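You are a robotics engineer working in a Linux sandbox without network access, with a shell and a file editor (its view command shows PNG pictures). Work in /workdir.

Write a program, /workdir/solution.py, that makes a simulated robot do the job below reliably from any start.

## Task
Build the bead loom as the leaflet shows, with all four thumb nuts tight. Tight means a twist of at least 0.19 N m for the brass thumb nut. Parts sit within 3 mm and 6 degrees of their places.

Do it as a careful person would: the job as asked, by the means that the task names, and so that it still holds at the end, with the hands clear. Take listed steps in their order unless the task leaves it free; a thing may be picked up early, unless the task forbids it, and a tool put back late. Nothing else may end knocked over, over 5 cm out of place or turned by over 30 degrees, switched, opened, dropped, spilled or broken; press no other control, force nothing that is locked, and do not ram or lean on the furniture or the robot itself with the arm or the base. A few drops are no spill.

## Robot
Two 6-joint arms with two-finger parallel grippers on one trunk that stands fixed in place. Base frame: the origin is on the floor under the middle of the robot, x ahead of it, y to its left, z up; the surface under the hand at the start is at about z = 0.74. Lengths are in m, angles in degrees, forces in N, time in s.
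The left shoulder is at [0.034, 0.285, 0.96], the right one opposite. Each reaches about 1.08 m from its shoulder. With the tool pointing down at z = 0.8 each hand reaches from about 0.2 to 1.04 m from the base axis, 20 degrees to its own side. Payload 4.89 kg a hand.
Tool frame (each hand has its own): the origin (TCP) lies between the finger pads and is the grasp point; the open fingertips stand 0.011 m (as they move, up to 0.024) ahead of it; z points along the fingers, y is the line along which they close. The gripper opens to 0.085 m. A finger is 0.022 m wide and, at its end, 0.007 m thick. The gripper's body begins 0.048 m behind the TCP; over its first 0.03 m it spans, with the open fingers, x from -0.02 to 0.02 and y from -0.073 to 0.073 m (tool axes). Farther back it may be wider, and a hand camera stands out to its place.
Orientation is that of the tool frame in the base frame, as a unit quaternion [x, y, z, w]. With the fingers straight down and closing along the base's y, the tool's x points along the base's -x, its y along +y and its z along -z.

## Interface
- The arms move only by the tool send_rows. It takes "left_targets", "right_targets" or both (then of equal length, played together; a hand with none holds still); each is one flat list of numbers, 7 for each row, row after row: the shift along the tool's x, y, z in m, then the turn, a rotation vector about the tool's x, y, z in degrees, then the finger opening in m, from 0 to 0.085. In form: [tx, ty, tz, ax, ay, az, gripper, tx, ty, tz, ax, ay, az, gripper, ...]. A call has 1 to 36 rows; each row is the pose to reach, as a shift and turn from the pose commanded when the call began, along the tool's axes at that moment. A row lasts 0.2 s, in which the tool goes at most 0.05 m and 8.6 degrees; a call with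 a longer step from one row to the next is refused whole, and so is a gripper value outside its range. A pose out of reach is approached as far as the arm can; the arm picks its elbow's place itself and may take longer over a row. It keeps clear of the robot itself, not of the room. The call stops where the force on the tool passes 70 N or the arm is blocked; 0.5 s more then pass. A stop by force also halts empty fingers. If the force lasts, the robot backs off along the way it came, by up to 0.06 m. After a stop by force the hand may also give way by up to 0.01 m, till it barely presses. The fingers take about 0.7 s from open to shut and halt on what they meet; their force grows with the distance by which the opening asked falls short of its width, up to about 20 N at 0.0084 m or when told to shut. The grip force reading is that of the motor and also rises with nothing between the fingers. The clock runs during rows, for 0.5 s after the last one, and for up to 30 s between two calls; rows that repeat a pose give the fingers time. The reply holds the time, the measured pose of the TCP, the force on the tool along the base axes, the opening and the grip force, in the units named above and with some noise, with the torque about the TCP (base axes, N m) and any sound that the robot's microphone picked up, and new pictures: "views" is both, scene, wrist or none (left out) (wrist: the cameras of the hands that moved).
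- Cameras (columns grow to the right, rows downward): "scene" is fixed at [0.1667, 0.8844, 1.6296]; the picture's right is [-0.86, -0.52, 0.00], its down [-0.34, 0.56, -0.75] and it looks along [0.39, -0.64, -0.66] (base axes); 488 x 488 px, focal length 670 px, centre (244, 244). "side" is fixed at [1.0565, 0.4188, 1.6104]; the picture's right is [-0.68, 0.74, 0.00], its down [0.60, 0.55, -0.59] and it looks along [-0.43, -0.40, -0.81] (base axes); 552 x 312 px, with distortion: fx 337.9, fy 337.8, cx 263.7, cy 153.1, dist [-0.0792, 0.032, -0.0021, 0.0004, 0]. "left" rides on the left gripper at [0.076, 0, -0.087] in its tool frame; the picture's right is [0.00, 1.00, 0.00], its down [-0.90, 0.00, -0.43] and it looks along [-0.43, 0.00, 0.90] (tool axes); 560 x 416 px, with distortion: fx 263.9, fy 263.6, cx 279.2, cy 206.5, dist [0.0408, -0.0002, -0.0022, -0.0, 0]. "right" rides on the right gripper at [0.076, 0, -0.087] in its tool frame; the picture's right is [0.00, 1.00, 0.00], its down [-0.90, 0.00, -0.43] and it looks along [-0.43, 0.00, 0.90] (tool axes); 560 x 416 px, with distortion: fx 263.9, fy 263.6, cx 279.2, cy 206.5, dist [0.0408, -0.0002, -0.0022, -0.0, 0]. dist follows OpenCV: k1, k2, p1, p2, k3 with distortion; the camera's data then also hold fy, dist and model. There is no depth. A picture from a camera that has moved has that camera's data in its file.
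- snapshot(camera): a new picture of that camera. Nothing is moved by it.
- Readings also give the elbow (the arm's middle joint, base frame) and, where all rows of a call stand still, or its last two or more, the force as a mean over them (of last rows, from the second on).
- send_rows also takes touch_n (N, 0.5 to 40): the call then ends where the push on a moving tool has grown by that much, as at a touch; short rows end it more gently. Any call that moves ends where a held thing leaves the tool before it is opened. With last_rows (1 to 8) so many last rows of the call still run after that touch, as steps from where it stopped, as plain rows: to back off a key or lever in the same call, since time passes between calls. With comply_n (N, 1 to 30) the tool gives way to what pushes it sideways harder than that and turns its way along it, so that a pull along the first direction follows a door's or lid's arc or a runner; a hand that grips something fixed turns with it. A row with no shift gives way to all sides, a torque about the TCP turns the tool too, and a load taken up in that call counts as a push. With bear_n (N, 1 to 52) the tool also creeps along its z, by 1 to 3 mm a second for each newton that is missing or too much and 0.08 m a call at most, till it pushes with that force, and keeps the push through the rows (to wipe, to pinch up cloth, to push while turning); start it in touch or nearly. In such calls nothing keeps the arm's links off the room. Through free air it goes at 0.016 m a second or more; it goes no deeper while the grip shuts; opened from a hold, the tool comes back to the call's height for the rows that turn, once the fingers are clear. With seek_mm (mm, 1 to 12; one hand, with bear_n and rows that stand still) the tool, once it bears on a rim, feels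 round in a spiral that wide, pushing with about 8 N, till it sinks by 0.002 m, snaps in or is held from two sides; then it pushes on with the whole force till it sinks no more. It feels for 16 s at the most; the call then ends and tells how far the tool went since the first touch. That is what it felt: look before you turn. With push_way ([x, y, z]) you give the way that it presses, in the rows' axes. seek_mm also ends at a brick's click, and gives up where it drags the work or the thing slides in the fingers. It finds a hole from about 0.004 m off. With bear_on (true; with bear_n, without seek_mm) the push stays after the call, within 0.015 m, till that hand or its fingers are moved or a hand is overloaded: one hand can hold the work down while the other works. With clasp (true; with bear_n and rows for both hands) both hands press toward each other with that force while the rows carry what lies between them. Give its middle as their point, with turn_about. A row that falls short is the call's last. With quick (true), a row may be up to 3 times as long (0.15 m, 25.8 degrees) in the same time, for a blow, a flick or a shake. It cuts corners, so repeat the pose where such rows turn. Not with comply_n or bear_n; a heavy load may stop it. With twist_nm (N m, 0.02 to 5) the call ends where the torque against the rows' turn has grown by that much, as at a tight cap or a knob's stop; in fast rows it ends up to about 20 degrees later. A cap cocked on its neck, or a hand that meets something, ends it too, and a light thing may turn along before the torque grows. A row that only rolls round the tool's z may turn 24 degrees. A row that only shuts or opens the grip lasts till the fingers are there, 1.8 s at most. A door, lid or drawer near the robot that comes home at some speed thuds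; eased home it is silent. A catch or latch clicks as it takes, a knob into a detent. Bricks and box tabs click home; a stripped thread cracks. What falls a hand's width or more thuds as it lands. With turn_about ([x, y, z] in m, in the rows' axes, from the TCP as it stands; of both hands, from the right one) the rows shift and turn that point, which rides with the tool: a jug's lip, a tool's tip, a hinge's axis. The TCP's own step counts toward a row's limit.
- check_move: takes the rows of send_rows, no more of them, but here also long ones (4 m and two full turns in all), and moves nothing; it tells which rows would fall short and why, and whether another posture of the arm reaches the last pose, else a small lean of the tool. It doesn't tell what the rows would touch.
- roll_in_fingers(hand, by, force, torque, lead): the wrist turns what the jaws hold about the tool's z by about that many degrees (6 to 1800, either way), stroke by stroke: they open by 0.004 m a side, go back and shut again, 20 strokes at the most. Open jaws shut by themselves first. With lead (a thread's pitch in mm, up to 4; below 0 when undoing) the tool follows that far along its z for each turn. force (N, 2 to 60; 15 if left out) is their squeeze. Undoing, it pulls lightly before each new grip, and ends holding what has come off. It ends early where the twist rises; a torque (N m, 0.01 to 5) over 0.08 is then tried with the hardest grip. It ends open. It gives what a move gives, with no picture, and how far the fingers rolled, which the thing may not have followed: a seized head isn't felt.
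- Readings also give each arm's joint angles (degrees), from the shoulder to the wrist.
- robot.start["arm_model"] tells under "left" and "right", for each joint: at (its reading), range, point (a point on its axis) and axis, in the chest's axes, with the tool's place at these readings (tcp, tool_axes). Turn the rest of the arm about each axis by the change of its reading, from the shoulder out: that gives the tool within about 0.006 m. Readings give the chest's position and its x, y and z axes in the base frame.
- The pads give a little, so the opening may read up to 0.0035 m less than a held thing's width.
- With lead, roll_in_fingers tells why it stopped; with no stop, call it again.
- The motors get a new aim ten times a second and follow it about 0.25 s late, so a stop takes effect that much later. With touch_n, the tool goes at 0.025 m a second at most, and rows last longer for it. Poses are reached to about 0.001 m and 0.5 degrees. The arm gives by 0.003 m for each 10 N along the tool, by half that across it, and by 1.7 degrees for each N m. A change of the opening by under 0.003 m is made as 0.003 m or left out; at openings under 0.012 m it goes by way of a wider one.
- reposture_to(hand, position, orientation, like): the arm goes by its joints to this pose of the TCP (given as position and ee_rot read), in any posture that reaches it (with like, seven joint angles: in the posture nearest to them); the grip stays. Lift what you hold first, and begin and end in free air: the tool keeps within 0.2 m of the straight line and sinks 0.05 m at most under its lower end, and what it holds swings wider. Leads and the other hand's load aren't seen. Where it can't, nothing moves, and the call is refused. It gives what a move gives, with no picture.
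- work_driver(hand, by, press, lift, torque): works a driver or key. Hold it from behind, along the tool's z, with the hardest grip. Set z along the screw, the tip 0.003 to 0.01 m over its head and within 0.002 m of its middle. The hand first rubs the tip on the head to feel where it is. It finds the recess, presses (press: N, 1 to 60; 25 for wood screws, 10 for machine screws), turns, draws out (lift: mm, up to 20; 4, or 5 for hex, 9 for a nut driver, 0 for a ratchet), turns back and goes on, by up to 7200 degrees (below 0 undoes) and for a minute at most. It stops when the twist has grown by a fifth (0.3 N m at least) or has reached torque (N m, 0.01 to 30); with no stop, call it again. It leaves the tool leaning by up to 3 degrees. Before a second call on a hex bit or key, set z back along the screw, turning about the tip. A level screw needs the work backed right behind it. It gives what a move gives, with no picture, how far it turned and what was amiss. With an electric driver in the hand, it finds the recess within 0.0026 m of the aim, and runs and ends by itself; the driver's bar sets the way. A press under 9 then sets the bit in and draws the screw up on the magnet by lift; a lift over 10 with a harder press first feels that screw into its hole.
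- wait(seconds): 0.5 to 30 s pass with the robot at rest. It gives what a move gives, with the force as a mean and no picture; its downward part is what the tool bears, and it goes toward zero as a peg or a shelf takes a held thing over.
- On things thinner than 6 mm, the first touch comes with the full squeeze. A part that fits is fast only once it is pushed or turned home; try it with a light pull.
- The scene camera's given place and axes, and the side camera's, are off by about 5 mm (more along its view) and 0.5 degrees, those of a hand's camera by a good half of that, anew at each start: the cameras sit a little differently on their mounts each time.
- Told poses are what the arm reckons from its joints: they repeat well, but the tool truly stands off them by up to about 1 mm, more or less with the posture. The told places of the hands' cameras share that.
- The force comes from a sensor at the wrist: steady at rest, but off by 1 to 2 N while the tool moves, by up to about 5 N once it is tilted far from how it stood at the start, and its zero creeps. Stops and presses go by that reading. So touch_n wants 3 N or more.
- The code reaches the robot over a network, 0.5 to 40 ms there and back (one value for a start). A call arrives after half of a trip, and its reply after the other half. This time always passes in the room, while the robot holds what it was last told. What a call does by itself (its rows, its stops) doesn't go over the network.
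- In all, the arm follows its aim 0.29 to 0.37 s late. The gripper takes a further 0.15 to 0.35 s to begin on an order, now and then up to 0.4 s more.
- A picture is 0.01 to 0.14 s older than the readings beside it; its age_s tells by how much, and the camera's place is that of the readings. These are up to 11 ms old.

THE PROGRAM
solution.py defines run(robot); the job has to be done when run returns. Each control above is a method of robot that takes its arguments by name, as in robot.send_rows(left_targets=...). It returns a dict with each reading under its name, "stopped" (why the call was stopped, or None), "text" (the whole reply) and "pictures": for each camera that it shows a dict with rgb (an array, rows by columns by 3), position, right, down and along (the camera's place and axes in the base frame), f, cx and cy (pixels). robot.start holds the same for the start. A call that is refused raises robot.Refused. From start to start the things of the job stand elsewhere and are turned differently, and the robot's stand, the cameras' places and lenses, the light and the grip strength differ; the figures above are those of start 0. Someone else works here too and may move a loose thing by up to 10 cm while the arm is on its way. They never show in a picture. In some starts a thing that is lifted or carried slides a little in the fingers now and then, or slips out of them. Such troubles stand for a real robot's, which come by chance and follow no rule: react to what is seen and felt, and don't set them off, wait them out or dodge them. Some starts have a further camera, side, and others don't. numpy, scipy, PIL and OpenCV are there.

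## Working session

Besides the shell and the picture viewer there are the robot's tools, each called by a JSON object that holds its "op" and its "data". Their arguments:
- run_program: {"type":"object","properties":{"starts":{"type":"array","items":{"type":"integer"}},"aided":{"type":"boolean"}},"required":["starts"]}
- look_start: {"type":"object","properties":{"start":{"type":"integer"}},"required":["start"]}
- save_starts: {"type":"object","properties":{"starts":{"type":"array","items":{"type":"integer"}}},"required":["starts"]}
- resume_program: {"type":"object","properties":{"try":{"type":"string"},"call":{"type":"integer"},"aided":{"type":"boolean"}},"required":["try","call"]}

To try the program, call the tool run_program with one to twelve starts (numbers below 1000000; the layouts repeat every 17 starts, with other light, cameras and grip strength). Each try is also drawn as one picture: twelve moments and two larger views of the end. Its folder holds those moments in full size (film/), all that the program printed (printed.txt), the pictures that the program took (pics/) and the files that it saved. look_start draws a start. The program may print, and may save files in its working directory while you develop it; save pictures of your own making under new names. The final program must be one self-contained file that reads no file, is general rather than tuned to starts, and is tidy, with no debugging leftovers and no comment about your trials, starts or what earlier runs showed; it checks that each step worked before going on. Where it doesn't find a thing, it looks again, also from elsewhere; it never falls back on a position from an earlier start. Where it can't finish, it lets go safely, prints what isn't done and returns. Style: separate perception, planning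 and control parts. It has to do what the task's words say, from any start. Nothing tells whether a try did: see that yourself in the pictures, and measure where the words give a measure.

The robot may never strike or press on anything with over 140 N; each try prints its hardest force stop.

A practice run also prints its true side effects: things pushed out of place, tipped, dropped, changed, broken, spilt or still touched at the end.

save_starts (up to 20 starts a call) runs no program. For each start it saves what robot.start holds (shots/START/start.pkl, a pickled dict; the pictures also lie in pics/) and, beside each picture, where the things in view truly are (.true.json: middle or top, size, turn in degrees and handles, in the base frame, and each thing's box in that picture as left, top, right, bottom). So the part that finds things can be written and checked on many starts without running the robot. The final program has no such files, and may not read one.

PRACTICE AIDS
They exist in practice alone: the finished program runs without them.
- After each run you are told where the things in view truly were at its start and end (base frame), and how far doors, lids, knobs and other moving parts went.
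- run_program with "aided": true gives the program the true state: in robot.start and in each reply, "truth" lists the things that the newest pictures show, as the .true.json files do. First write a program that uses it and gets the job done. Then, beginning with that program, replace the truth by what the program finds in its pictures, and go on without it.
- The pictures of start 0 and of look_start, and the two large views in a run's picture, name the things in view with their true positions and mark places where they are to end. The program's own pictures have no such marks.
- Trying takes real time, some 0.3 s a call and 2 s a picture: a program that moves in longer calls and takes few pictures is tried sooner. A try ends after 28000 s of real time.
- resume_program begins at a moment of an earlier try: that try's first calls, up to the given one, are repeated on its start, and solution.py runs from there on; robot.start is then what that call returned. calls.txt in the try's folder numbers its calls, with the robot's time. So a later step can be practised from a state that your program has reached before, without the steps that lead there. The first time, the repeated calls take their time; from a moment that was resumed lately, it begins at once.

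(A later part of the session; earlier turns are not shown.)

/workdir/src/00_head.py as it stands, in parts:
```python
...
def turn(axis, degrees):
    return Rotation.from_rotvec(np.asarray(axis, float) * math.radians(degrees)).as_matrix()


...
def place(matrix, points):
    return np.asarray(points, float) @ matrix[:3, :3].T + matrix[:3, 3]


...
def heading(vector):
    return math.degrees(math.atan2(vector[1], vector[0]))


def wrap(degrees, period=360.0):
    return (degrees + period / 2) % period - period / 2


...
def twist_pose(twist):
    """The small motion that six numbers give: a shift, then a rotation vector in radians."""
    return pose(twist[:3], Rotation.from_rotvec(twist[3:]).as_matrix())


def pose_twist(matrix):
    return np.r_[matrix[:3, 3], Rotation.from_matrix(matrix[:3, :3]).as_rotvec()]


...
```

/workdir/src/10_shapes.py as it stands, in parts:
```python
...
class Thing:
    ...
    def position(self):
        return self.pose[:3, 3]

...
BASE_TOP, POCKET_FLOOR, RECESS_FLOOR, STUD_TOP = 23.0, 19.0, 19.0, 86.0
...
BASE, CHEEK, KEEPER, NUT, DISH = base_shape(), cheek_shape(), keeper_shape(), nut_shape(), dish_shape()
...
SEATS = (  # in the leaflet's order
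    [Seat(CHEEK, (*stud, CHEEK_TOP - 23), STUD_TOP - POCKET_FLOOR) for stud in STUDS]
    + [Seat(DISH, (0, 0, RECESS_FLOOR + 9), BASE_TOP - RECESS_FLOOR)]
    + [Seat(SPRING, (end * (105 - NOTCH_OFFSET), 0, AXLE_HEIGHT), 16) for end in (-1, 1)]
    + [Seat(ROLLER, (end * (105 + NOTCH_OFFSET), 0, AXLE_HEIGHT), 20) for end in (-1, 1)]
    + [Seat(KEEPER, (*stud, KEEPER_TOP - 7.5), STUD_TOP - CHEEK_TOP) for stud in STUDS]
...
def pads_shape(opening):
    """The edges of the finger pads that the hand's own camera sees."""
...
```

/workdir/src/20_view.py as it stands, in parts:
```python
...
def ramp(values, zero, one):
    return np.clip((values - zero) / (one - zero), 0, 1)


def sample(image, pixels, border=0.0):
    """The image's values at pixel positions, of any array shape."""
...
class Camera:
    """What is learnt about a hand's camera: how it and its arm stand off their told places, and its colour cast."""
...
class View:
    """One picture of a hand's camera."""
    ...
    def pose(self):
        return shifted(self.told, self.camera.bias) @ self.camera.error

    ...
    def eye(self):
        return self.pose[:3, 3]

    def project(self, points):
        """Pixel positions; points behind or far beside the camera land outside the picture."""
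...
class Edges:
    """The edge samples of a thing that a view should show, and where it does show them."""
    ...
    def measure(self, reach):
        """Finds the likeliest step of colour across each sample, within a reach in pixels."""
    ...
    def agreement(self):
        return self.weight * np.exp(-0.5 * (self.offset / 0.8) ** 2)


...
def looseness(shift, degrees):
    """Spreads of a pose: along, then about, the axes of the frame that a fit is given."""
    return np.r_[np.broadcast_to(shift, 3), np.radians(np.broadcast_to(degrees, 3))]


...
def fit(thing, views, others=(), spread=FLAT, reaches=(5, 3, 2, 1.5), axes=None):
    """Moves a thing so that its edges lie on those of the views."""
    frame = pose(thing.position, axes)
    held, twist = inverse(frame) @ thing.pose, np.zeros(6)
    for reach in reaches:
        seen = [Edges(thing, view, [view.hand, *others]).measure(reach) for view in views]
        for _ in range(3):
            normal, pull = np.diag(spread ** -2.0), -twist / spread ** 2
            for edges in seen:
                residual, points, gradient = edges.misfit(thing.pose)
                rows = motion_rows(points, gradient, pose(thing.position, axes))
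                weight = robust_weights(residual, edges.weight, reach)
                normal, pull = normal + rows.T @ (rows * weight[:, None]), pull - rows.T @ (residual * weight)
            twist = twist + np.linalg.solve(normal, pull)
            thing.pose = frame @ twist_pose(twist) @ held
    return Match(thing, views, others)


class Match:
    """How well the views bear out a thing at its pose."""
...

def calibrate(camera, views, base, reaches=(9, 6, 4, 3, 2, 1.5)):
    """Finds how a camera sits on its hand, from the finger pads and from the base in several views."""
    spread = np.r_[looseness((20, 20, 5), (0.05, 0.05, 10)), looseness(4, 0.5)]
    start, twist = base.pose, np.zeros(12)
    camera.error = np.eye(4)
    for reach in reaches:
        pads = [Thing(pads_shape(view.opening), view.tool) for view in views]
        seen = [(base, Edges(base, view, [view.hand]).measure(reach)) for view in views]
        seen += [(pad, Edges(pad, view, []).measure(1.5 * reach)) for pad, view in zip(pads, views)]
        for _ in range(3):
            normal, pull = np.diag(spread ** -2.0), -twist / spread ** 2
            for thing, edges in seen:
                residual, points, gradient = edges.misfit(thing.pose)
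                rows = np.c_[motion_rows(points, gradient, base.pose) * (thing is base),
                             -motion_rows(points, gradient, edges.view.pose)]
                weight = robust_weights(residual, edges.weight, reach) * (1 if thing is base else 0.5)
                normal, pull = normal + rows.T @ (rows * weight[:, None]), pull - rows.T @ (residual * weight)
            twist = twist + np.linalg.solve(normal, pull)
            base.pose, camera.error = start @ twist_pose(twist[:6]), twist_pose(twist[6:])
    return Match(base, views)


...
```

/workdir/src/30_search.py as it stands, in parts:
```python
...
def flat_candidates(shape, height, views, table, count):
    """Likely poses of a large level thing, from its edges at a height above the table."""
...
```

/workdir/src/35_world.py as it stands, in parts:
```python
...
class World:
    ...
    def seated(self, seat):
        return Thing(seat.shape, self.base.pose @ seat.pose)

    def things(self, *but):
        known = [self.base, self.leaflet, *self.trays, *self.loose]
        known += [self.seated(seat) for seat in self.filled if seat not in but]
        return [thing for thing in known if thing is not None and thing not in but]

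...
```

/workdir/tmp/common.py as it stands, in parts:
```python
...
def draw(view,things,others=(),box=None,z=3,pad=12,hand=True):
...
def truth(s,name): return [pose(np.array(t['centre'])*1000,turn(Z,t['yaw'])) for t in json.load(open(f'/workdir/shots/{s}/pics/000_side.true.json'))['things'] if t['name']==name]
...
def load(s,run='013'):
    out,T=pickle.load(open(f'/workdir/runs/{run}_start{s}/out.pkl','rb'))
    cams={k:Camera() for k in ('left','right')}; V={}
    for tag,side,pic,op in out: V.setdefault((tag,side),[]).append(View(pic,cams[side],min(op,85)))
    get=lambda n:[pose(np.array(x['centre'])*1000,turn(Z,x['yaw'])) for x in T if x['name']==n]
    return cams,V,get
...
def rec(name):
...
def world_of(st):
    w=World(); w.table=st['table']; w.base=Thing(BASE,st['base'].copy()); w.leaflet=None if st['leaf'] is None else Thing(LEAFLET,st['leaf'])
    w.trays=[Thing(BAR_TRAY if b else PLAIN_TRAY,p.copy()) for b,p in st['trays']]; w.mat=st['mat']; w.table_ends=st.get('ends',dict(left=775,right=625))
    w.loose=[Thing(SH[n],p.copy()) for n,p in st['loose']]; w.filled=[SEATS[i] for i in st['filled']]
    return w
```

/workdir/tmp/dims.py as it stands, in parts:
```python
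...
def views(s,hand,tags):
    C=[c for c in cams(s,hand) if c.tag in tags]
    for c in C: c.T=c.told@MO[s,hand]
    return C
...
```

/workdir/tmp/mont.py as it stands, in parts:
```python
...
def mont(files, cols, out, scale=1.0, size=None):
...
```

View /workdir/runs/016_start19/film.png

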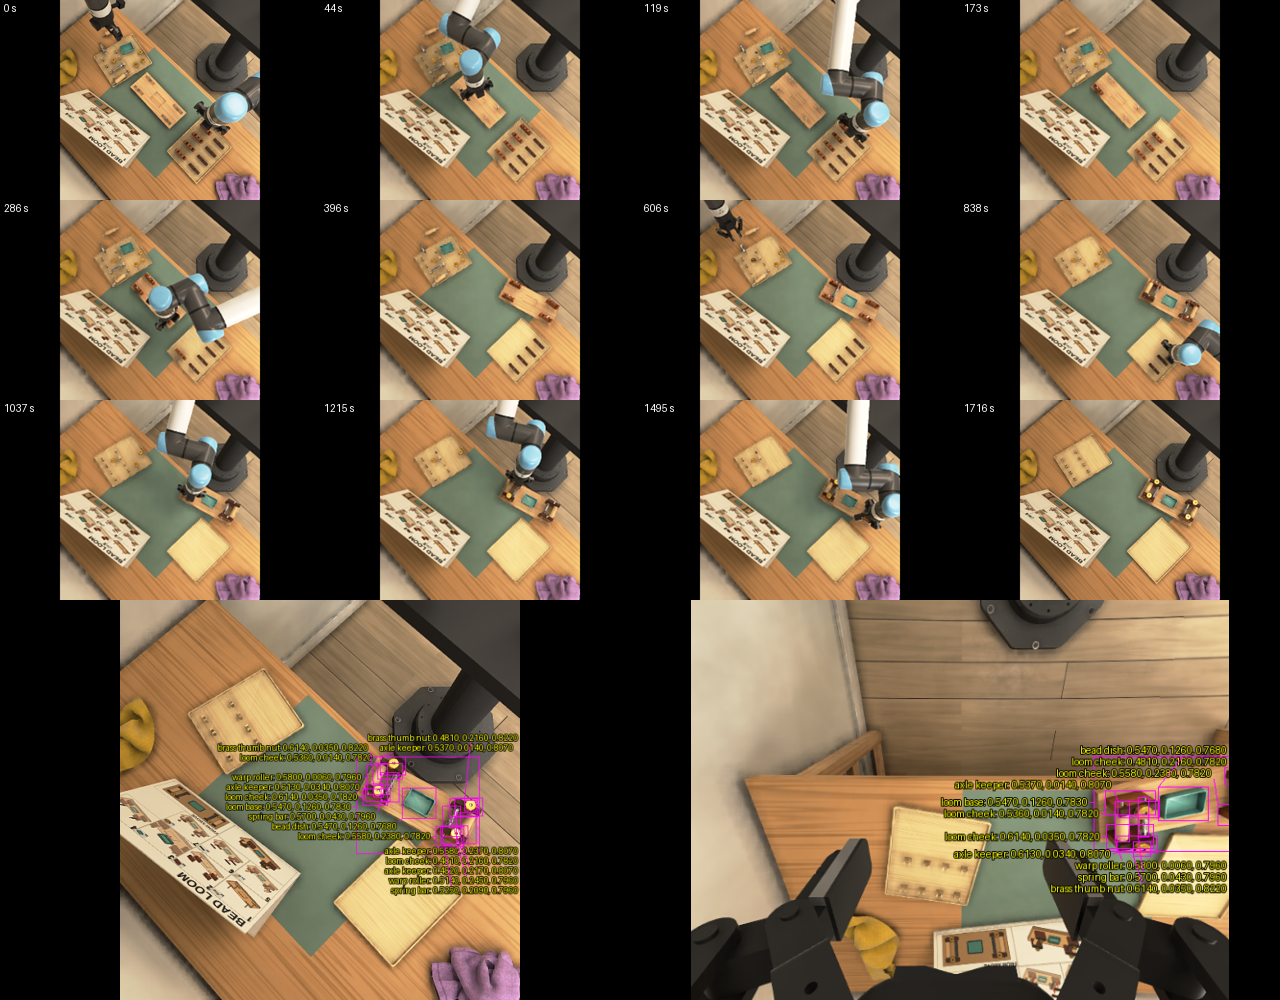

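```bash
cd /workdir; ls runs/016_start27/pics | head -40 | tr '\n' ' '; python3 -c "
import json;print(json.load(open('/workdir/runs/016_start27/pics/'+sorted(f for f in __import__('os').listdir('/workdir/runs/016_start27/pics') if f.endswith('left.json'))[3])))"; head -24 runs/016_start27/calls.txt | tr '\n' ';'; grep -h survey runs/01[56]*/log.txt | cut -c1-100 | awk '!s[$5]++' | head -30
```

```text
000_left.json 000_left.png 000_right.json 000_right.png 000_scene.json 000_scene.png 000_side.json 000_side.png 002_left.json 002_left.png 003_left.json 003_left.png 006_right.json 006_right.png 007_right.json 007_right.png 010_left.json 010_left.png 012_left.json 012_left.png 016_left.json 016_left.png 019_right.json 019_right.png 020_right.json 020_right.png 024_right.json 024_right.png 028_right.json 028_right.png 030_right.json 030_right.png 031_right.json 031_right.png 037_left.json 037_left.png 039_left.json 039_left.png 040_left.json 040_left.png {'position': [0.5266, 0.1027, 0.9705], 'right': [0.9408, 0.3391, -0.0045], 'down': [0.2796, -0.7679, 0.5763], 'along': [0.192, -0.5435, -0.8172], 'f': 263.9, 'cx': 279.2, 'cy': 206.5, 'fy': 263.6, 'dist': [0.0408, -0.0002, -0.0022, -0.0, 0], 'model': 'radial', 'age_s': 0.043}
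1 2.0 s send_rows;2 3.5 s send_rows;3 5.5 s send_rows;4 8.1 s send_rows;5 10.0 s send_rows;6 12.1 s send_rows;7 16.6 s send_rows;8 19.4 s send_rows;9 24.0 s send_rows;10 24.8 s send_rows;11 26.8 s send_rows;12 29.6 s send_rows;13 32.7 s send_rows;14 35.7 s send_rows;15 40.3 s send_rows;16 41.1 s send_rows;17 43.1 s send_rows;18 46.0 s send_rows;19 48.1 s send_rows;20 49.9 s send_rows;21 53.5 s send_rows;22 57.1 s send_rows;23 60.7 s send_rows;24 78.7 s send_rows;[   90 #29] survey [733.8 -24.9 738.6] 85.2 bias [-0.9 -0.5 -2.1] trays 2 ends 755.0 675.0 missing [
[   94 #29] survey [777.1  69.7 739.1] 94.0 bias [ 0.4 -0.7 -1.8] trays 2 ends 770.0 580.0 missing [
[   93 #29] survey [821.1 -55.6 739.3] 87.3 bias [ 0.6  0.1 -0.8] trays 2 ends 775.0 725.0 missing [
[   89 #29] survey [704.7  17.4 739. ] 83.7 bias [-0.7 -1.1 -1.4] trays 2 ends 790.0 625.0 missing [
[  100 #29] survey [550.2 -68.7 738.9] 81.8 bias [ 0.4  0.2 -1.4] trays 2 ends 800.0 725.0 missing [
[   98 #29] survey [728.  -68.6 738.7] 88.0 bias [-0.1  0.1 -1.5] trays 2 ends 715.0 725.0 missing [
[  409 #137] survey [547.  125.4 738.8] 105.5 bias [-0.1  0.1 -1.5] trays 2 ends 715.0 725.0 missing
[   99 #29] survey [ 763.3 -136.6  738.9] 91.8 bias [-0.3 -0.2 -1.7] trays 2 ends 695.0 775.0 missin
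[  100 #29] survey [798.8   3.7 739. ] 85.3 bias [ 0.6  1.3 -1.2] trays 2 ends 795.0 675.0 missing [
[   96 #29] survey [651.2 -59.  737.9] 82.7 bias [-1.3 -0.1 -1.5] trays 2 ends 715.0 725.0 missing [
[   97 #29] survey [756.6 -59.9 738.7] 101.3 bias [-0.3 -0.4 -1.6] trays 2 ends 825.0 725.0 missing 
[   97 #29] survey [541.9 -58.5 738.9] 108.8 bias [ 0.  -0.2 -0.8] trays 2 ends 830.0 725.0 missing 
[   93 #29] survey [556.7  24.  737.2] 99.3 bias [-0.3  0.3 -3. ] trays 2 ends 840.0 625.0 missing [
[  198 #57] survey [556.9  23.9 737.2] 99.3 bias [-0.3  0.3 -3. ] trays 2 ends 830.0 625.0 missing [
[  365 #107] survey [556.8  23.9 737.2] 99.3 bias [-0.3  0.3 -3. ] trays 2 ends 900.0 625.0 missing 
[   96 #29] survey [668.  -15.6 739.1] 83.1 bias [-1.2 -0.  -1.3] trays 2 ends 830.0 675.0 missing [
[   96 #29] survey [569.1 -80.1 738.4] 85.9 bias [-1.2 -1.1 -2.2] trays 2 ends 770.0 730.0 missing [
[   97 #29] survey [661.4 -86.2 738.3] 93.6 bias [-0.3 -0.1 -3. ] trays 2 ends 715.0 735.0 missing [
[  704 #236] survey [661.6 -86.3 738.3] 92.2 bias [-0.3 -0.1 -3. ] trays 2 ends 715.0 735.0 missing 
```

```bash
cd /workdir; cat >> tmp/common.py <<'EOF'
def pics(run,side,first,count,cam=None,openings=None):
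    import os
    fs=sorted(f for f in os.listdir(f'/workdir/runs/{run}/pics') if f.endswith(side+'.json') and not f.startswith('000'))[first:first+count]
    cam=cam or Camera(); V=[]
    for i,f in enumerate(fs):
        p=json.load(open(f'/workdir/runs/{run}/pics/{f}')); p['rgb']=cv2.imread(f'/workdir/runs/{run}/pics/{f[:-4]}png')[:,:,::-1].copy()
        V.append(View(p,cam,openings[i] if openings else 85.0))
    return V
EOF
cat > tmp/c1.py <<'EOF'
exec(open('/workdir/tmp/common.py').read())
run='016_start27'
O=pics(run,'left',0,2)+pics(run,'right',0,2)
C=flat_candidates(BASE,BASE_TOP,O,740,3)
for s,b in C: print(s,b.position,heading(b.pose[:3,0]))
ims=[]
for side in ('left','right'):
    V=pics(run,side,2,3,openings=[85,85,35]); b=Thing(BASE,C[0][1].pose.copy())
    m=calibrate(V[0].camera,V,b); print(side,m.share,b.position,heading(b.pose[:3,0]),pose_twist(V[0].camera.error)*[1,1,1,57,57,57])
    if side=='left': ims+=[draw(v,[b],z=2,pad=10) for v in V[1:]]
    b=Thing(BASE,pose((556,24,739),turn(Z,96))); m=calibrate(V[0].camera,V,b); print(side,m.share,b.position,heading(b.pose[:3,0]),pose_twist(V[0].camera.error)*[1,1,1,57,57,57])
mont(ims,2,'/workdir/tmp/m.png')
EOF
python3 tmp/c1.py
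```

```text
0.8395715355873108 [556.  24. 740.] 97.5
0.6364070773124695 [436. 272. 740.] 87.5
0.6249560713768005 [796. -56. 740.] 89.99999999999999
left 0.9146566282304455 [556.65  23.97 737.09] 99.67530385220047 [-9.65  1.14  4.95  0.01  1.8  -3.19]
left 0.9194291528861087 [556.62  23.96 737.95] 97.87891435051273 [-7.62  1.57  4.15  0.05  0.87 -1.68]
right 0.9606798973291545 [556.98  23.65 740.17] 96.24861725149546 [-1.06  0.36 -0.88  0.09  0.02  0.25]
right 0.960678335527839 [556.98  23.65 740.17] 96.24821853570961 [-1.06  0.36 -0.88  0.09  0.02  0.25]
```

View /workdir/tmp/m.png

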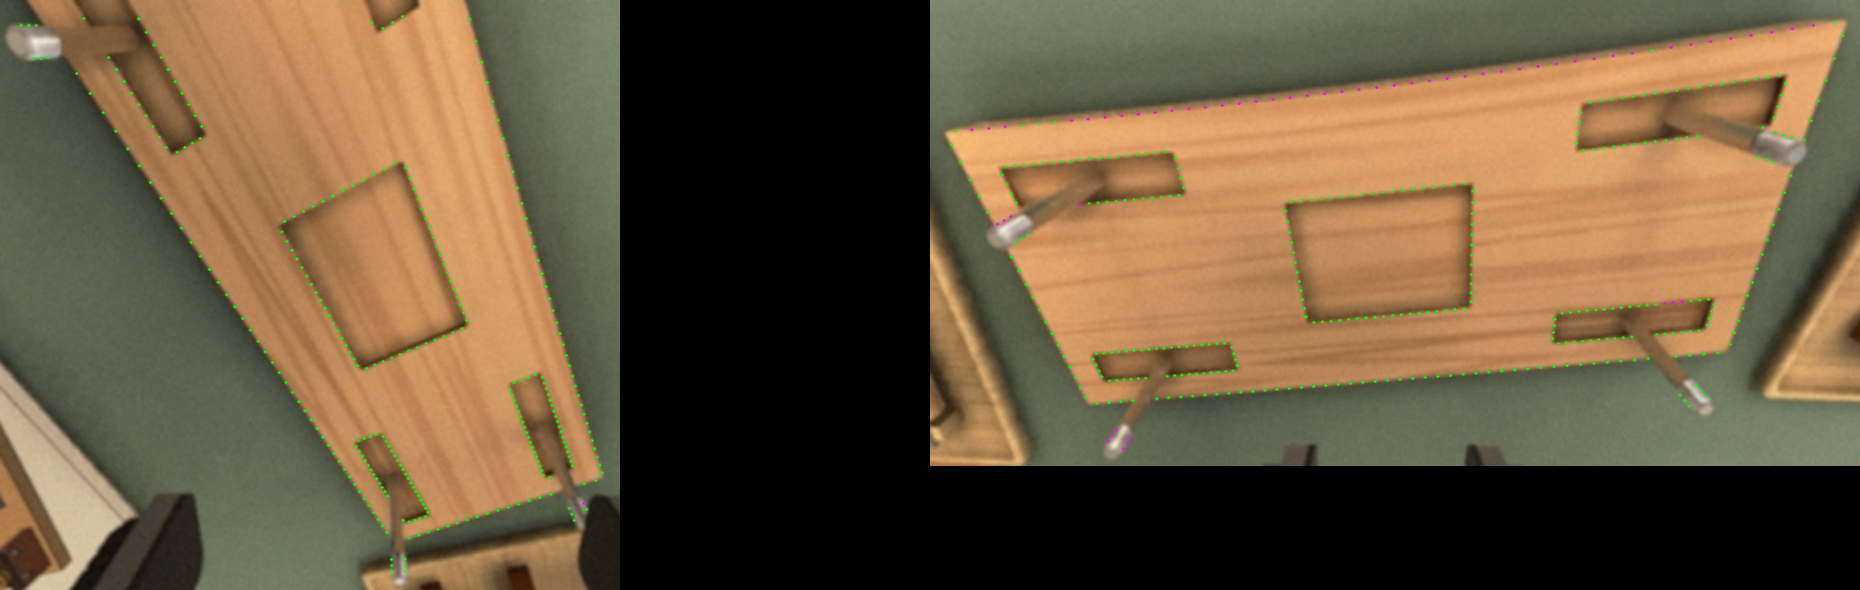

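```bash
cd /workdir; python3 - <<'EOF'
p='src/20_view.py'; s=open(p).read()
old=s[s.index("def calibrate("):s.index("        for _ in range(3):\n            normal, pull = np.diag(spread ** -2.0), -twist / spread ** 2\n            for thing, edges in seen:")]
new='''def rough_camera_shift(views):
    """The shift of a camera on its hand that best lays the edges of the finger pads on edges of the views."""
    across = np.arange(-9, 9.1, 0.75)
    shifts = np.array(list(itertools.product(across, across, np.arange(-13.5, 14, 1.5))))
    score = -0.1 * (shifts ** 2) @ (1, 1, 0.4)
    for view in views:
        edges = Edges(Thing(pads_shape(view.opening), view.tool), view, [])
        pixels = view.project(place(view.tool, edges.local) - (shifts @ view.pose[:3, :3].T)[:, None])
        slope = sum(sample(image, pixels) * edges.normal[:, k:k + 1] for k, image in enumerate(view.slopes))
        score += ramp(np.linalg.norm(slope, axis=2), 1, 10).sum(1)
    return shifts[score.argmax()]


def calibrate(camera, views, base, reaches=(9, 6, 4, 3, 2, 1.5)):
    """Finds how a camera sits on its hand, from the finger pads and from the base in several views."""
    spread = np.r_[looseness((20, 20, 5), (0.05, 0.05, 10)), looseness(4, 0.3)]
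    start, twist = base.pose, np.zeros(12)
    camera.error = np.eye(4)
    twist[6:9] = rough_camera_shift(views)
    camera.error = twist_pose(twist[6:])
    pads = [Thing(pads_shape(view.opening), view.tool) for view in views]
    for reach in reaches:
        seen = [(base, Edges(base, view, [view.hand]).measure(reach)) for view in views]
        seen += [(pad, Edges(pad, view, []).measure(min(3, 1.5 * reach))) for pad, view in zip(pads, views)]
'''
s=s.replace(old,new); open(p,'w').write(s)
EOF
cat > tmp/c2.py <<'EOF'
exec(open('/workdir/tmp/common.py').read())
import re
ims=[]
for run in sorted(glob.glob('runs/01[56]_*')):
    run=run[5:]; T=truth(int(run.split('start')[1]),'loom base')[0]; line=run[4:]
    R=pickle.load(open(f'/workdir/runs/{run}/rec.pkl','rb')); old={}
    for r in R:
        for v in r[2]: old.setdefault(v[0],v[3])
    for side in ('left','right'):
        V=pics(run,side,2,3,openings=[85,85,35]); b=Thing(BASE,pose((T[0,3]+1,T[1,3]-1,740),T[:3,:3]@turn(Z,1.2))); c=V[0].camera
        t=time.time(); g=rough_camera_shift(V); t=time.time()-t; m=calibrate(c,V,b)
        ps=np.mean([Match(Thing(pads_shape(v.opening),v.tool),[v]).share for v in V]) if 0 else np.mean([Edges(Thing(pads_shape(v.opening),v.tool),v,[]).measure(2).agreement().mean() for v in V])
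        e=pose_twist(c.error)*[1,1,1,57,57,57]; d=e-pose_twist(old[side])*[1,1,1,57,57,57]
        line+=f' | {m.share:.2f} pad {ps:.2f} z{b.position[2]:.1f} dyaw {wrap(heading(b.pose[:3,0])-heading(T[:3,0])):.1f} {np.round(e,1)} g{np.abs(g-e[:3]).max():.1f} d{np.abs(d[:3]).max():.1f}'
    print(line)
print(t)
EOF
python3 tmp/c2.py
```

```text
start0 | 0.96 pad 0.93 z738.6 dyaw 0.2 [-1.1 -0.8 -1.1  0.1  0.   0.3] g1.1 d0.0 | 0.94 pad 0.90 z740.8 dyaw 0.1 [-0.2 -0.1  6.   0.1  0.1  0. ] g0.2 d0.0
start12 | 0.94 pad 0.91 z739.0 dyaw 0.0 [ 0.4 -0.6  1.6 -0.2 -0.3 -0.1] g0.6 d0.1 | 0.94 pad 0.86 z740.9 dyaw 0.1 [ 1.6 -1.8  2.5  0.2  0.1 -0.1] g0.6 d0.1
start13 | 0.93 pad 0.85 z739.3 dyaw -0.8 [ 2.3 -1.9  3.2  0.1 -0.1  0.2] g0.4 d0.1 | 0.92 pad 0.90 z740.2 dyaw -0.5 [ 3.1 -1.8  0.2  0.1  0.1  0.1] g0.5 d0.0
start5 | 0.94 pad 0.88 z739.0 dyaw -0.3 [-1.5  3.3  0.1 -0.1  0.1 -0.1] g0.5 d0.0 | 0.93 pad 0.96 z740.4 dyaw -0.1 [ 0.3 -0.6  1.6  0.1  0.1  0.3] g0.3 d0.0
start18 | 0.94 pad 0.91 z738.9 dyaw -0.1 [-1.6  2.1 -3.8  0.2  0.  -0.1] g0.7 d0.1 | 0.95 pad 0.91 z740.3 dyaw -0.3 [-0.3  2.7 -1.  -0.1 -0.1 -0.3] g0.5 d0.1
start19 | 0.91 pad 0.93 z738.8 dyaw -0.0 [-3.   3.6  0.2 -0.2 -0.1  0.2] g0.2 d0.1 | 0.94 pad 0.88 z740.2 dyaw 0.0 [ 0.9  0.8 -3.3  0.2  0.2 -0.1] g0.6 d0.1
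start20 | 0.92 pad 0.85 z738.8 dyaw -0.2 [-1.2 -0.  -3.2  0.1 -0.2 -0.1] g0.3 d0.0 | 0.94 pad 0.84 z740.5 dyaw -0.1 [ 0.4 -1.  -3.2  0.3  0.1  0.1] g0.5 d0.1
start21 | 0.95 pad 0.94 z739.1 dyaw 0.3 [ 2.4 -4.2 -2.5 -0.  -0.1 -0.1] g0.5 d0.0 | 0.94 pad 0.96 z740.2 dyaw 0.1 [-2.8 -0.6  1.5  0.2 -0.   0. ] g0.2 d0.0
start23 | 0.94 pad 0.87 z737.9 dyaw -0.4 [ 2.6  0.8 -3.4  0.2  0.2  0.1] g0.4 d0.0 | 0.95 pad 0.96 z739.4 dyaw -0.1 [ 0.7  1.9  6.8  0.1  0.2 -0.1] g0.8 d0.0
start24 | 0.95 pad 0.94 z738.7 dyaw 0.3 [-0.7 -3.  -1.8 -0.2 -0.   0.1] g0.8 d0.0 | 0.95 pad 0.94 z740.3 dyaw 0.4 [ 0.2  0.9 -1.7  0.1  0.1 -0.1] g0.6 d0.0
start25 | 0.93 pad 0.85 z738.0 dyaw -0.6 [-1.4  2.8 -1.5 -0.2 -0.5  0.2] g0.8 d0.1 | 0.97 pad 0.95 z740.3 dyaw -0.3 [ 2.5 -1.9  1.2  0.  -0.  -0.2] g0.5 d0.0
start26 | 0.95 pad 0.88 z738.9 dyaw -0.1 [ 1.6 -1.1 -1.3 -0.1  0.  -0.1] g0.4 d0.2 | 0.93 pad 0.95 z739.7 dyaw -0.2 [-0.1  2.4  3.   0.3 -0.  -0.3] g0.9 d0.1
start27 | 0.92 pad 0.88 z739.1 dyaw 0.1 [-5.5  2.   3.1  0.1 -0.1 -0.2] g0.3 d3.4 | 0.96 pad 0.93 z740.2 dyaw 0.3 [-1.1  0.4 -0.9  0.1  0.   0.2] g0.9 d0.1
start28 | 0.94 pad 0.96 z739.1 dyaw 0.1 [2.2 2.6 3.1 0.3 0.1 0.1] g0.3 d0.0 | 0.92 pad 0.88 z740.3 dyaw 0.0 [-2.9  1.9 -2.1  0.1 -0.1 -0.5] g0.6 d0.1
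start31 | 0.92 pad 0.89 z738.4 dyaw -0.0 [ 0.4  4.   3.5  0.2 -0.1 -0.2] g0.5 d0.1 | 0.93 pad 0.93 z740.6 dyaw 0.3 [ 1.8  1.7  2.6  0.1 -0.2  0. ] g0.4 d0.1
start32 | 0.94 pad 0.94 z738.3 dyaw -0.4 [ 1.2 -1.3 -0.5  0.2  0.  -0.3] g0.5 d0.1 | 0.95 pad 0.89 z740.3 dyaw -0.3 [ 4.   1.   1.2 -0.1 -0.1 -0.2] g0.5 d2.0
0.3707554340362549
```

```bash
cd /workdir; for s in 18 28 20 23 25 31; do echo == $s; grep -v "   \." runs/016_start$s/log.txt | grep -B4 -A4 SETBACK | cut -c1-175 | grep -v "SEATED\|inserted"; done
```

```text
== 18
[  638 #214]  inspect [580.6 265.9] 120 missing [] 3s
[  638 #214] PLAN 9 keeper left seat cost 1.1 lean 0 w 64 open 78 yaw 2 tilt 0 at [580.4 265.9 752.5] truth-est [-0.4  0.1  0.5] yaw -88.0 tilt 0
[  648 #217]  hover True [0. 0. 0.] 0.06
[  658 #221] SETBACK the fingers did not close on the keeper [580.4 265.9 752.5]
[  672 #226]  inspect [580.4 265.9] 210 missing [] 5s
[  686 #229]  inspect [558.7 211.6] 120 missing [] 2s
[  686 #229] PLAN 9 keeper left seat cost 1.1 lean 0 w 64 open 78 yaw 6 tilt 0 at [558.4 211.6 752.4] truth-est [-0.4  0.4  0.6] yaw -84.0 tilt 0
[  696 #232]  hover True [ 0. -0. -0.] 0.86
== 28
[  670 #235]  inspect [643.4 334.7] 120 missing [] 1s
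[  670 #235] PLAN 10 keeper left seat cost 1.0 lean 0 w 64 open 78 yaw -2 tilt 0 at [643.5 334.7 752.5] truth-est [-0.5 -0.7  0.5] yaw -92.0 tilt 0
[  680 #238]  hover True [ 0. -0. -0.] 0.13
[  689 #242] SETBACK the fingers did not close on the keeper [643.6 334.7 752.5]
[  703 #247]  inspect [643.6 334.7] 210 missing [] 4s
[  716 #250]  inspect [638.1 256.3] 120 missing [] 1s
[  716 #250] PLAN 10 keeper left seat cost 1.1 lean 0 w 64 open 78 yaw -4 tilt 0 at [637.9 256.5 752.5] truth-est [ 0.1 -0.5  0.5] yaw -94.0 tilt 0
[  726 #253]  hover True [0.1 0.  0. ] 0.87
== 20
[  359 #116]  inspect [ 647.2 -466.3] 120 missing [] 2s
[  359 #116] PLAN 4 dish right seat cost 1.4 lean 0 w 50 open 64 yaw -1 tilt 0 at [ 647.3 -466.4  754.7] truth-est [-0.3 -0.6  0.3] yaw -1.0 tilt 0
[  370 #119]  hover True [-0.1  0.  -0. ] 0.74
[  375 #121]  held SLID [ 0.4 -0.   0.4] pitch -0.0 0.37->0.53 w 49.9 truth-est [-0.2 -0.   0.3] yaw -1.0 tilt 0
[  382 #124] SETBACK the dish slipped [ 764.1 -136.2  844.4]
[  390 #126] SETBACK the dish slipped [ 608.8 -135.   785.1]
[  404 #131]  inspect [ 608.8 -135. ] 210 missing [] 2s
[  416 #134]  inspect [ 764.6 -137.9] 120 missing ['dish'] 1s
[  416 #134] SETBACK there is no dish to take where one was seen [ 764.6 -137.9  768.7]
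[  426 #137]  inspect [ 764.6 -137.9] 210 missing [] 1s
[  438 #140]  inspect [ 765.3 -137.9] 120 missing ['dish'] 1s
[  438 #140] SETBACK there is no dish to take where one was seen [ 765.3 -137.9  767.8]
[  448 #143]  inspect [ 765.3 -137.9] 210 missing [] 2s
[  460 #146]  inspect [ 765.2 -138.1] 120 missing [] 3s
[  460 #146] PLAN 4 in seat already
== 23
[  465 #154]  inspect [ 667.2 -450.7] 120 missing ['roller'] 3s
[  465 #154] PLAN 6 spring bar right seat cost 2.3 lean 0 w 14 open 28 yaw 82 tilt 0 at [ 664.3 -468.5  757.6] truth-est [-0.3  0.5  1.4] yaw 175.0 tilt 17
[  480 #158]  hover True [0.1 0.  0. ] 0.51
[  482 #159]  stop [-404.8  -63.6   51.7] yaw 82.7 F [ 0.9 -0.4  2. ] Tz -0.01 w 28.3  the force on the tool changed by as much as was a
[  485 #161] SETBACK the fingers did not close on the spring bar [ 664.4 -468.4  757.6]
[  497 #166]  inspect [ 664.4 -468.4] 210 missing [] 10s
[  519 #169]  inspect [ 663.7 -469. ] 120 missing [] 2s
[  519 #169] PLAN 6 spring bar right seat cost 8.5 lean 0 w 14 open 18 yaw 83 tilt 8 at [ 664.1 -468.9  753.8] truth-est [-0.1  0.9  5.2] yaw 175.0 tilt 17
[  533 #172]  hover True [0.1 0.2 0. ] 0.58
--
[  592 #194]  inspect [ 702.5 -497.7] 120 missing [] 1s
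[  592 #194] PLAN 7 roller right seat cost 1.9 lean 0 w 22 open 30 yaw -75 tilt 14 at [ 702.3 -497.8  756.2] truth-est [ 0.7 -0.2  0.8] yaw 11.0 tilt 160
[  600 #197]  hover True [ 0.1 -0.1  0. ] 0.74
[  605 #199]  held  [-1.  -0.1  1.4] pitch -0.7 0.62->0.71 w 21.6 truth-est [1.  0.  0.8] yaw 11.0 tilt 161
[  607 #201] SETBACK the roller slipped [ 689.7 -439.4  874.6]
[  620 #206]  inspect [ 689.7 -439.4] 210 missing [] 24s
[  652 #209]  inspect [ 625.8 -511. ] 120 missing [] 2s
[  652 #209] PLAN 7 roller right seat cost 1.2 lean 0 w 22 open 30 yaw -73 tilt 4 at [ 625.6 -510.8  751.4] truth-est [0.4 0.8 1.6] yaw -152.0 tilt 73
[  661 #212]  hover True [ 0.1  0.  -0. ] 0.80
== 25
[  851 #299]  inspect [743.7 233.4] 120 missing [] 1s
[  851 #299] PLAN 12 keeper left seat cost 1.1 lean 0 w 64 open 78 yaw -7 tilt 0 at [743.4 233.  751.7] truth-est [-0.4  1.   1.3] yaw -96.0 tilt 0
[  860 #302]  hover False [0. 0. 0.] 0.04
[  860 #302] SETBACK the keeper has moved [743.4 233.  751.7]
[  873 #307]  inspect [743.4 233. ] 210 missing [] 11s
[  887 #310]  inspect [789.  171.3] 120 missing [] 2s
[  887 #310] PLAN 12 keeper left seat cost 1.2 lean 0 w 64 open 78 yaw -15 tilt 0 at [789.  171.5 751.7] truth-est [0.  0.5 1.3] yaw -105.0 tilt 0
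[  896 #313]  hover True [0.2 0.  0.1] 0.86
== 31
[  830 #298] PLAN 13 nut right seat cost 0.8 lean 0 w 24 open 38 yaw 17 tilt 0 at [ 511.5 -321.2  751.4] truth-est [-48.5  43.2   2.6] yaw 24.0 tilt 8
[  844 #301]  hover True [-0.1  0.1  0. ] 0.78
[  849 #303]  held  [ 1.  -0.  -1.1] pitch -0.4 0.70->0.78 w 24.4 truth-est [-48.3  42.8   2.6] yaw 24.0 tilt 8
[  854 #305]  SOUND heard: thud
[  854 #305] SETBACK the nut slipped [ 574.  -228.8  869.1]
[  866 #310]  inspect [ 574.  -228.8] 210 missing [] 10s
[  890 #313]  inspect [ 599.  -252.8] 120 missing [] 3s
[  890 #313] PLAN 13 nut right mat cost 14.6 lean 0 w 24 open 38 yaw 85 tilt 15 at [ 599.6 -253.4  748. ] truth-est [-136.6  -24.6    6. ] yaw 24.0 tilt 8
[  911 #316]  hover True [-0.1  0.  -0. ] 0.59
```

```bash
cd /workdir; grep -v "   \." runs/016_start32/log.txt | grep -B3 -A3 SETBACK | cut -c1-175 | tail -42; sed -n '/PLAN 1[3-6]/,$p' runs/016_start32/log.txt | grep -B32 "does not go" | cut -c1-150 | head -12; grep -h "hover True" runs/016*/log.txt | awk '{print $NF}' | sort -n | head -24 | tr '\n' ' '; grep -h SEATED runs/01[56]*/log.txt | sed 's/.*SEATED//' | awk '{k=($1<4?"cheek":$1<5?"dish":$1<7?"spring":$1<9?"roller":$1<13?"keeper":"nut"); if(!(k in m)||$3<m[k])m[k]=$3; s[k]+=$3;n[k]++} END{for(k in m)print k,m[k],s[k]/n[k]}'
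```

```text
[  407 #137] PLAN 5 spring bar right seat cost 0.0 lean 0 w 14 open 28 yaw -1 tilt 0 at [ 710.1 -342.1  760.2] truth-est [-0.1  0.1  1.8] yaw -90.0 tilt 0
[  418 #140]  hover True [-0.  -0.1 -0. ] 0.43
[  423 #142]  held  [-0.1 -0.3 -0.3] pitch 0.2 0.44->0.53 w 14.0 truth-est [-0.1  0.2  1.8] yaw -91.0 tilt 1
[  425 #143] SETBACK the spring bar slipped [ 710.5 -342.3  797.5]
[  425 #144]  stop [-257.6  -39.2   42.2] yaw -1.0 F [-0.8 -0.4 -0.8] Tz -0.02 w 0.0  the held thing left the tool; the commanded pose 
[  425 #144] SETBACK the spring bar slipped [ 710.5 -342.3  797.9]
[  439 #149]  inspect [ 710.5 -342.3] 210 missing [] 10s
[  457 #152]  inspect [ 712.3 -342.8] 120 missing [] 3s
[  457 #152] PLAN 5 spring bar right seat cost 0.0 lean 0 w 14 open 28 yaw -1 tilt 0 at [ 710.9 -342.   759.2] truth-est [0.1 0.  2.8] yaw -90.0 tilt 23
--
[  633 #217]  held  [-0.5 -0.2  0.3] pitch 0.1 0.47->0.63 w 22.1 truth-est [-0.4  0.   1.7] yaw -91.0 tilt 0
[  640 #220]  held  [ 0.  -0.1 -0. ] pitch -0.1 0.68->0.72 w 22.1 truth-est [-1.   0.   1.8] yaw -88.0 tilt 0
[  640 #220]  track False 1 [0. 0. 0.] 0.00 0.25
[  640 #220] SETBACK the base has moved None
[  677 #232]  inspect [ 660.4 -370. ] 210 missing ['roller'] 12s
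[  704 #236]  inspect [620.9 214.6] 210 missing ['roller'] 3s
[  704 #236] survey [661.6 -86.3 738.3] 92.2 bias [-0.3 -0.1 -3. ] trays 2 ends 715.0 735.0 missing ['roller']
--
[  852 #288]  inspect [651.  258.7] 120 missing [] 3s
[  852 #288] PLAN 10 keeper left seat cost 1.0 lean 0 w 64 open 78 yaw -5 tilt 0 at [651.1 258.7 751.7] truth-est [-0.1  0.3  1.3] yaw -95.0 tilt 0
[  862 #291]  hover False [0. 0. 0.] 0.07
[  862 #291] SETBACK the keeper has moved [651.1 258.7 751.7]
[  875 #296]  inspect [651.1 258.7] 210 missing [] 5s
[  888 #299]  inspect [624.7 202. ] 120 missing [] 3s
[  888 #299] PLAN 10 keeper left seat cost 1.0 lean 0 w 64 open 78 yaw -3 tilt 0 at [624.9 202.2 751.8] truth-est [ 0.1 -0.2  1.2] yaw -93.0 tilt 0
--
[ 1260 #472]  hover True [ 0. -0.  0.] 0.79
[ 1265 #474]  held  [ 0.4 -0.2 -1.1] pitch -1.4 0.72->0.85 w 24.7 truth-est [-0.1 -0.3  1.7] yaw 90.0 tilt 1
[ 1266 #475]  stop [-260.5  103.9   33.5] yaw 1.6 F [-1.2 -0.1 -0.2] Tz -0.04 w 0.0  the held thing left the tool; the commanded pose 
[ 1266 #475] SETBACK the nut slipped [ 570.2 -349.3  791.3]
[ 1280 #480]  inspect [ 570.2 -349.3] 210 missing [] 3s
[ 1292 #483]  inspect [ 569.8 -349.7] 120 missing [] 2s
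[ 1292 #483] PLAN 14 nut right mat cost 49.9 lean -15 w 24 open 38 yaw -25 tilt 45 at [ 572.6 -352.8  743.9] truth-est [-2.6  3.8  9.1] yaw 89.0 tilt 0
--
[ 1619 #633]  track True 1 [-0.4 -0.4  0. ] 0.02 0.50
[ 1623 #636]  held  [-0.  -0.  -0.4] pitch -1.6 0.76->0.80 w 23.1 truth-est [   9.3 -209.6  -18.5] yaw -151.0 tilt 0
[ 1627 #639]  held  [ 0.1 -0.  -0.5] pitch -1.3 0.76->0.78 w 23.1 truth-est [   7.7 -208.9  -18.5] yaw -151.0 tilt 0
[ 1631 #642] SETBACK the nut does not go into its place None
[ 1640 #644]  held  [-0.   0.  -0.4] pitch -2.0 0.78->0.85 w 23.1 truth-est [  93.4 -208.3   55.7] yaw -123.0 tilt 0
[ 1644 #645]  stop [102.9 124.6   7.1] yaw 0.1 F [-0.8  0.2  0.4] Tz -0.01 w 23.1  the force on the tool changed by as much as was a
[ 1661 #651]  inspect [535.  15.] 120 missing [] 1s
[ 1601 #619]    . [103.6 -39.5  97.7] yaw 154.9 F [-0.9  0.  -0.5] Tz -0.01 w 23.1 
[ 1603 #620]    . [103.5 -39.2  93.1] yaw 154.9 F [-0.7  0.   1.1] Tz -0.02 w 23.1  the force on the tool changed by as much as was a
[ 1604 #621]    . [104.4 -39.4 101.3] yaw 155.0 F [-0.8  0.  -0.5] Tz -0.01 w 23.1 
[ 1604 #621]  held  [ 0.1  0.  -0.6] pitch -1.5 0.76->0.80 w 23.1 truth-est [   8.5 -210.5  -18.6] yaw -151.0 tilt 0
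[ 1605 #622]    . [103.  -41.3  97.8] yaw 155.0 F [-0.7  0.  -0.5] Tz -0.02 w 23.1 
[ 1607 #623]    . [103.9 -41.4  93.3] yaw 155.0 F [-1.3 -0.1  0.6] Tz 0.0 w 23.1  the force on the tool changed by as much as was a
[ 1608 #624]    . [103.2 -40.3 100.9] yaw 155.0 F [-0.7  0.  -0.8] Tz -0.03 w 23.1 
[ 1608 #624]  held  [ 0.  -0.1 -0.1] pitch -0.1 0.77->0.79 w 23.1 truth-est [   7.4 -209.3  -18.2] yaw -151.0 tilt 0
[ 1609 #625]    . [105.8 -42.3  97.7] yaw 155.0 F [-0.9  0.  -0.1] Tz -0.02 w 23.1 
[ 1610 #626]    . [107.2 -42.4  93.1] yaw 155.0 F [-0.6  0.1 -0.3] Tz -0.01 w 23.1  the force on the tool changed by as much as was a
[ 1612 #627]    . [106.2 -41.7 100.9] yaw 155.0 F [-1.1 -0.3 -1. ] Tz -0.02 w 23.1 
[ 1612 #627]  held  [ 0.4 -0.  -0.9] pitch -1.3 0.78->0.81 w 23.1 truth-est [   5.6 -212.3  -18.2] yaw -151.0 tilt 0
0.06 0.13 0.26 0.27 0.27 0.27 0.29 0.33 0.34 0.34 0.35 0.36 0.37 0.39 0.39 0.40 0.40 0.43 0.43 0.43 0.44 0.45 0.49 0.49 dish 0.76 0.836667
nut 0.63 0.705
cheek 0.73 0.821167
roller 0.66 0.757667
spring 0.41 0.605
keeper 0.52 0.717333
```

```bash
cd /workdir; grep -E "SEATED (5|6) " runs/01[56]*/log.txt | awk '{print $1,$2,$3,$5,$7}' | sed 's/runs\///; s/\/log.txt//' | sort -k5 -n | head -5; cat > tmp/s1.py <<'EOF'
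exec(open('/workdir/tmp/common.py').read())
ims=[]
for run,seat in (a.split(':') for a in sys.argv[1:]):
    for tag,n,V,T,k in rec(run):
        if tag=='seated' and k['seat']==int(seat):
            w=world_of(k['state']); s=SEATS[k['seat']]; p=w.seated(s); m=fit(p,V,w.things(s),looseness((1, 1, 3), 2), (5, 3, 2, 1.5)); print(m.share,m.shown)
            ims+=[draw(v,[p],w.things(s),z=3,pad=14) for v in V]; break
mont(ims,3,'/workdir/tmp/m.png')
EOF
python3 tmp/s1.py $(grep -E "SEATED (5|6) " runs/01[56]*/log.txt | sed 's/runs\///; s/\/log.txt:.*SEATED//' | sort -k4 -n | head -2 | awk '{print $1":"$2}')
```

```text
016_start23:[ 580 #191] 6 0.41
016_start26:[ 508 #174] 6 0.51
015_start13:[ 559 #181] 6 0.52
016_start20:[ 580 #189] 6 0.55
016_start26:[ 452 #154] 5 0.55
0.4070106721256216 223.0
0.507771901315278 213.00000000000003
```

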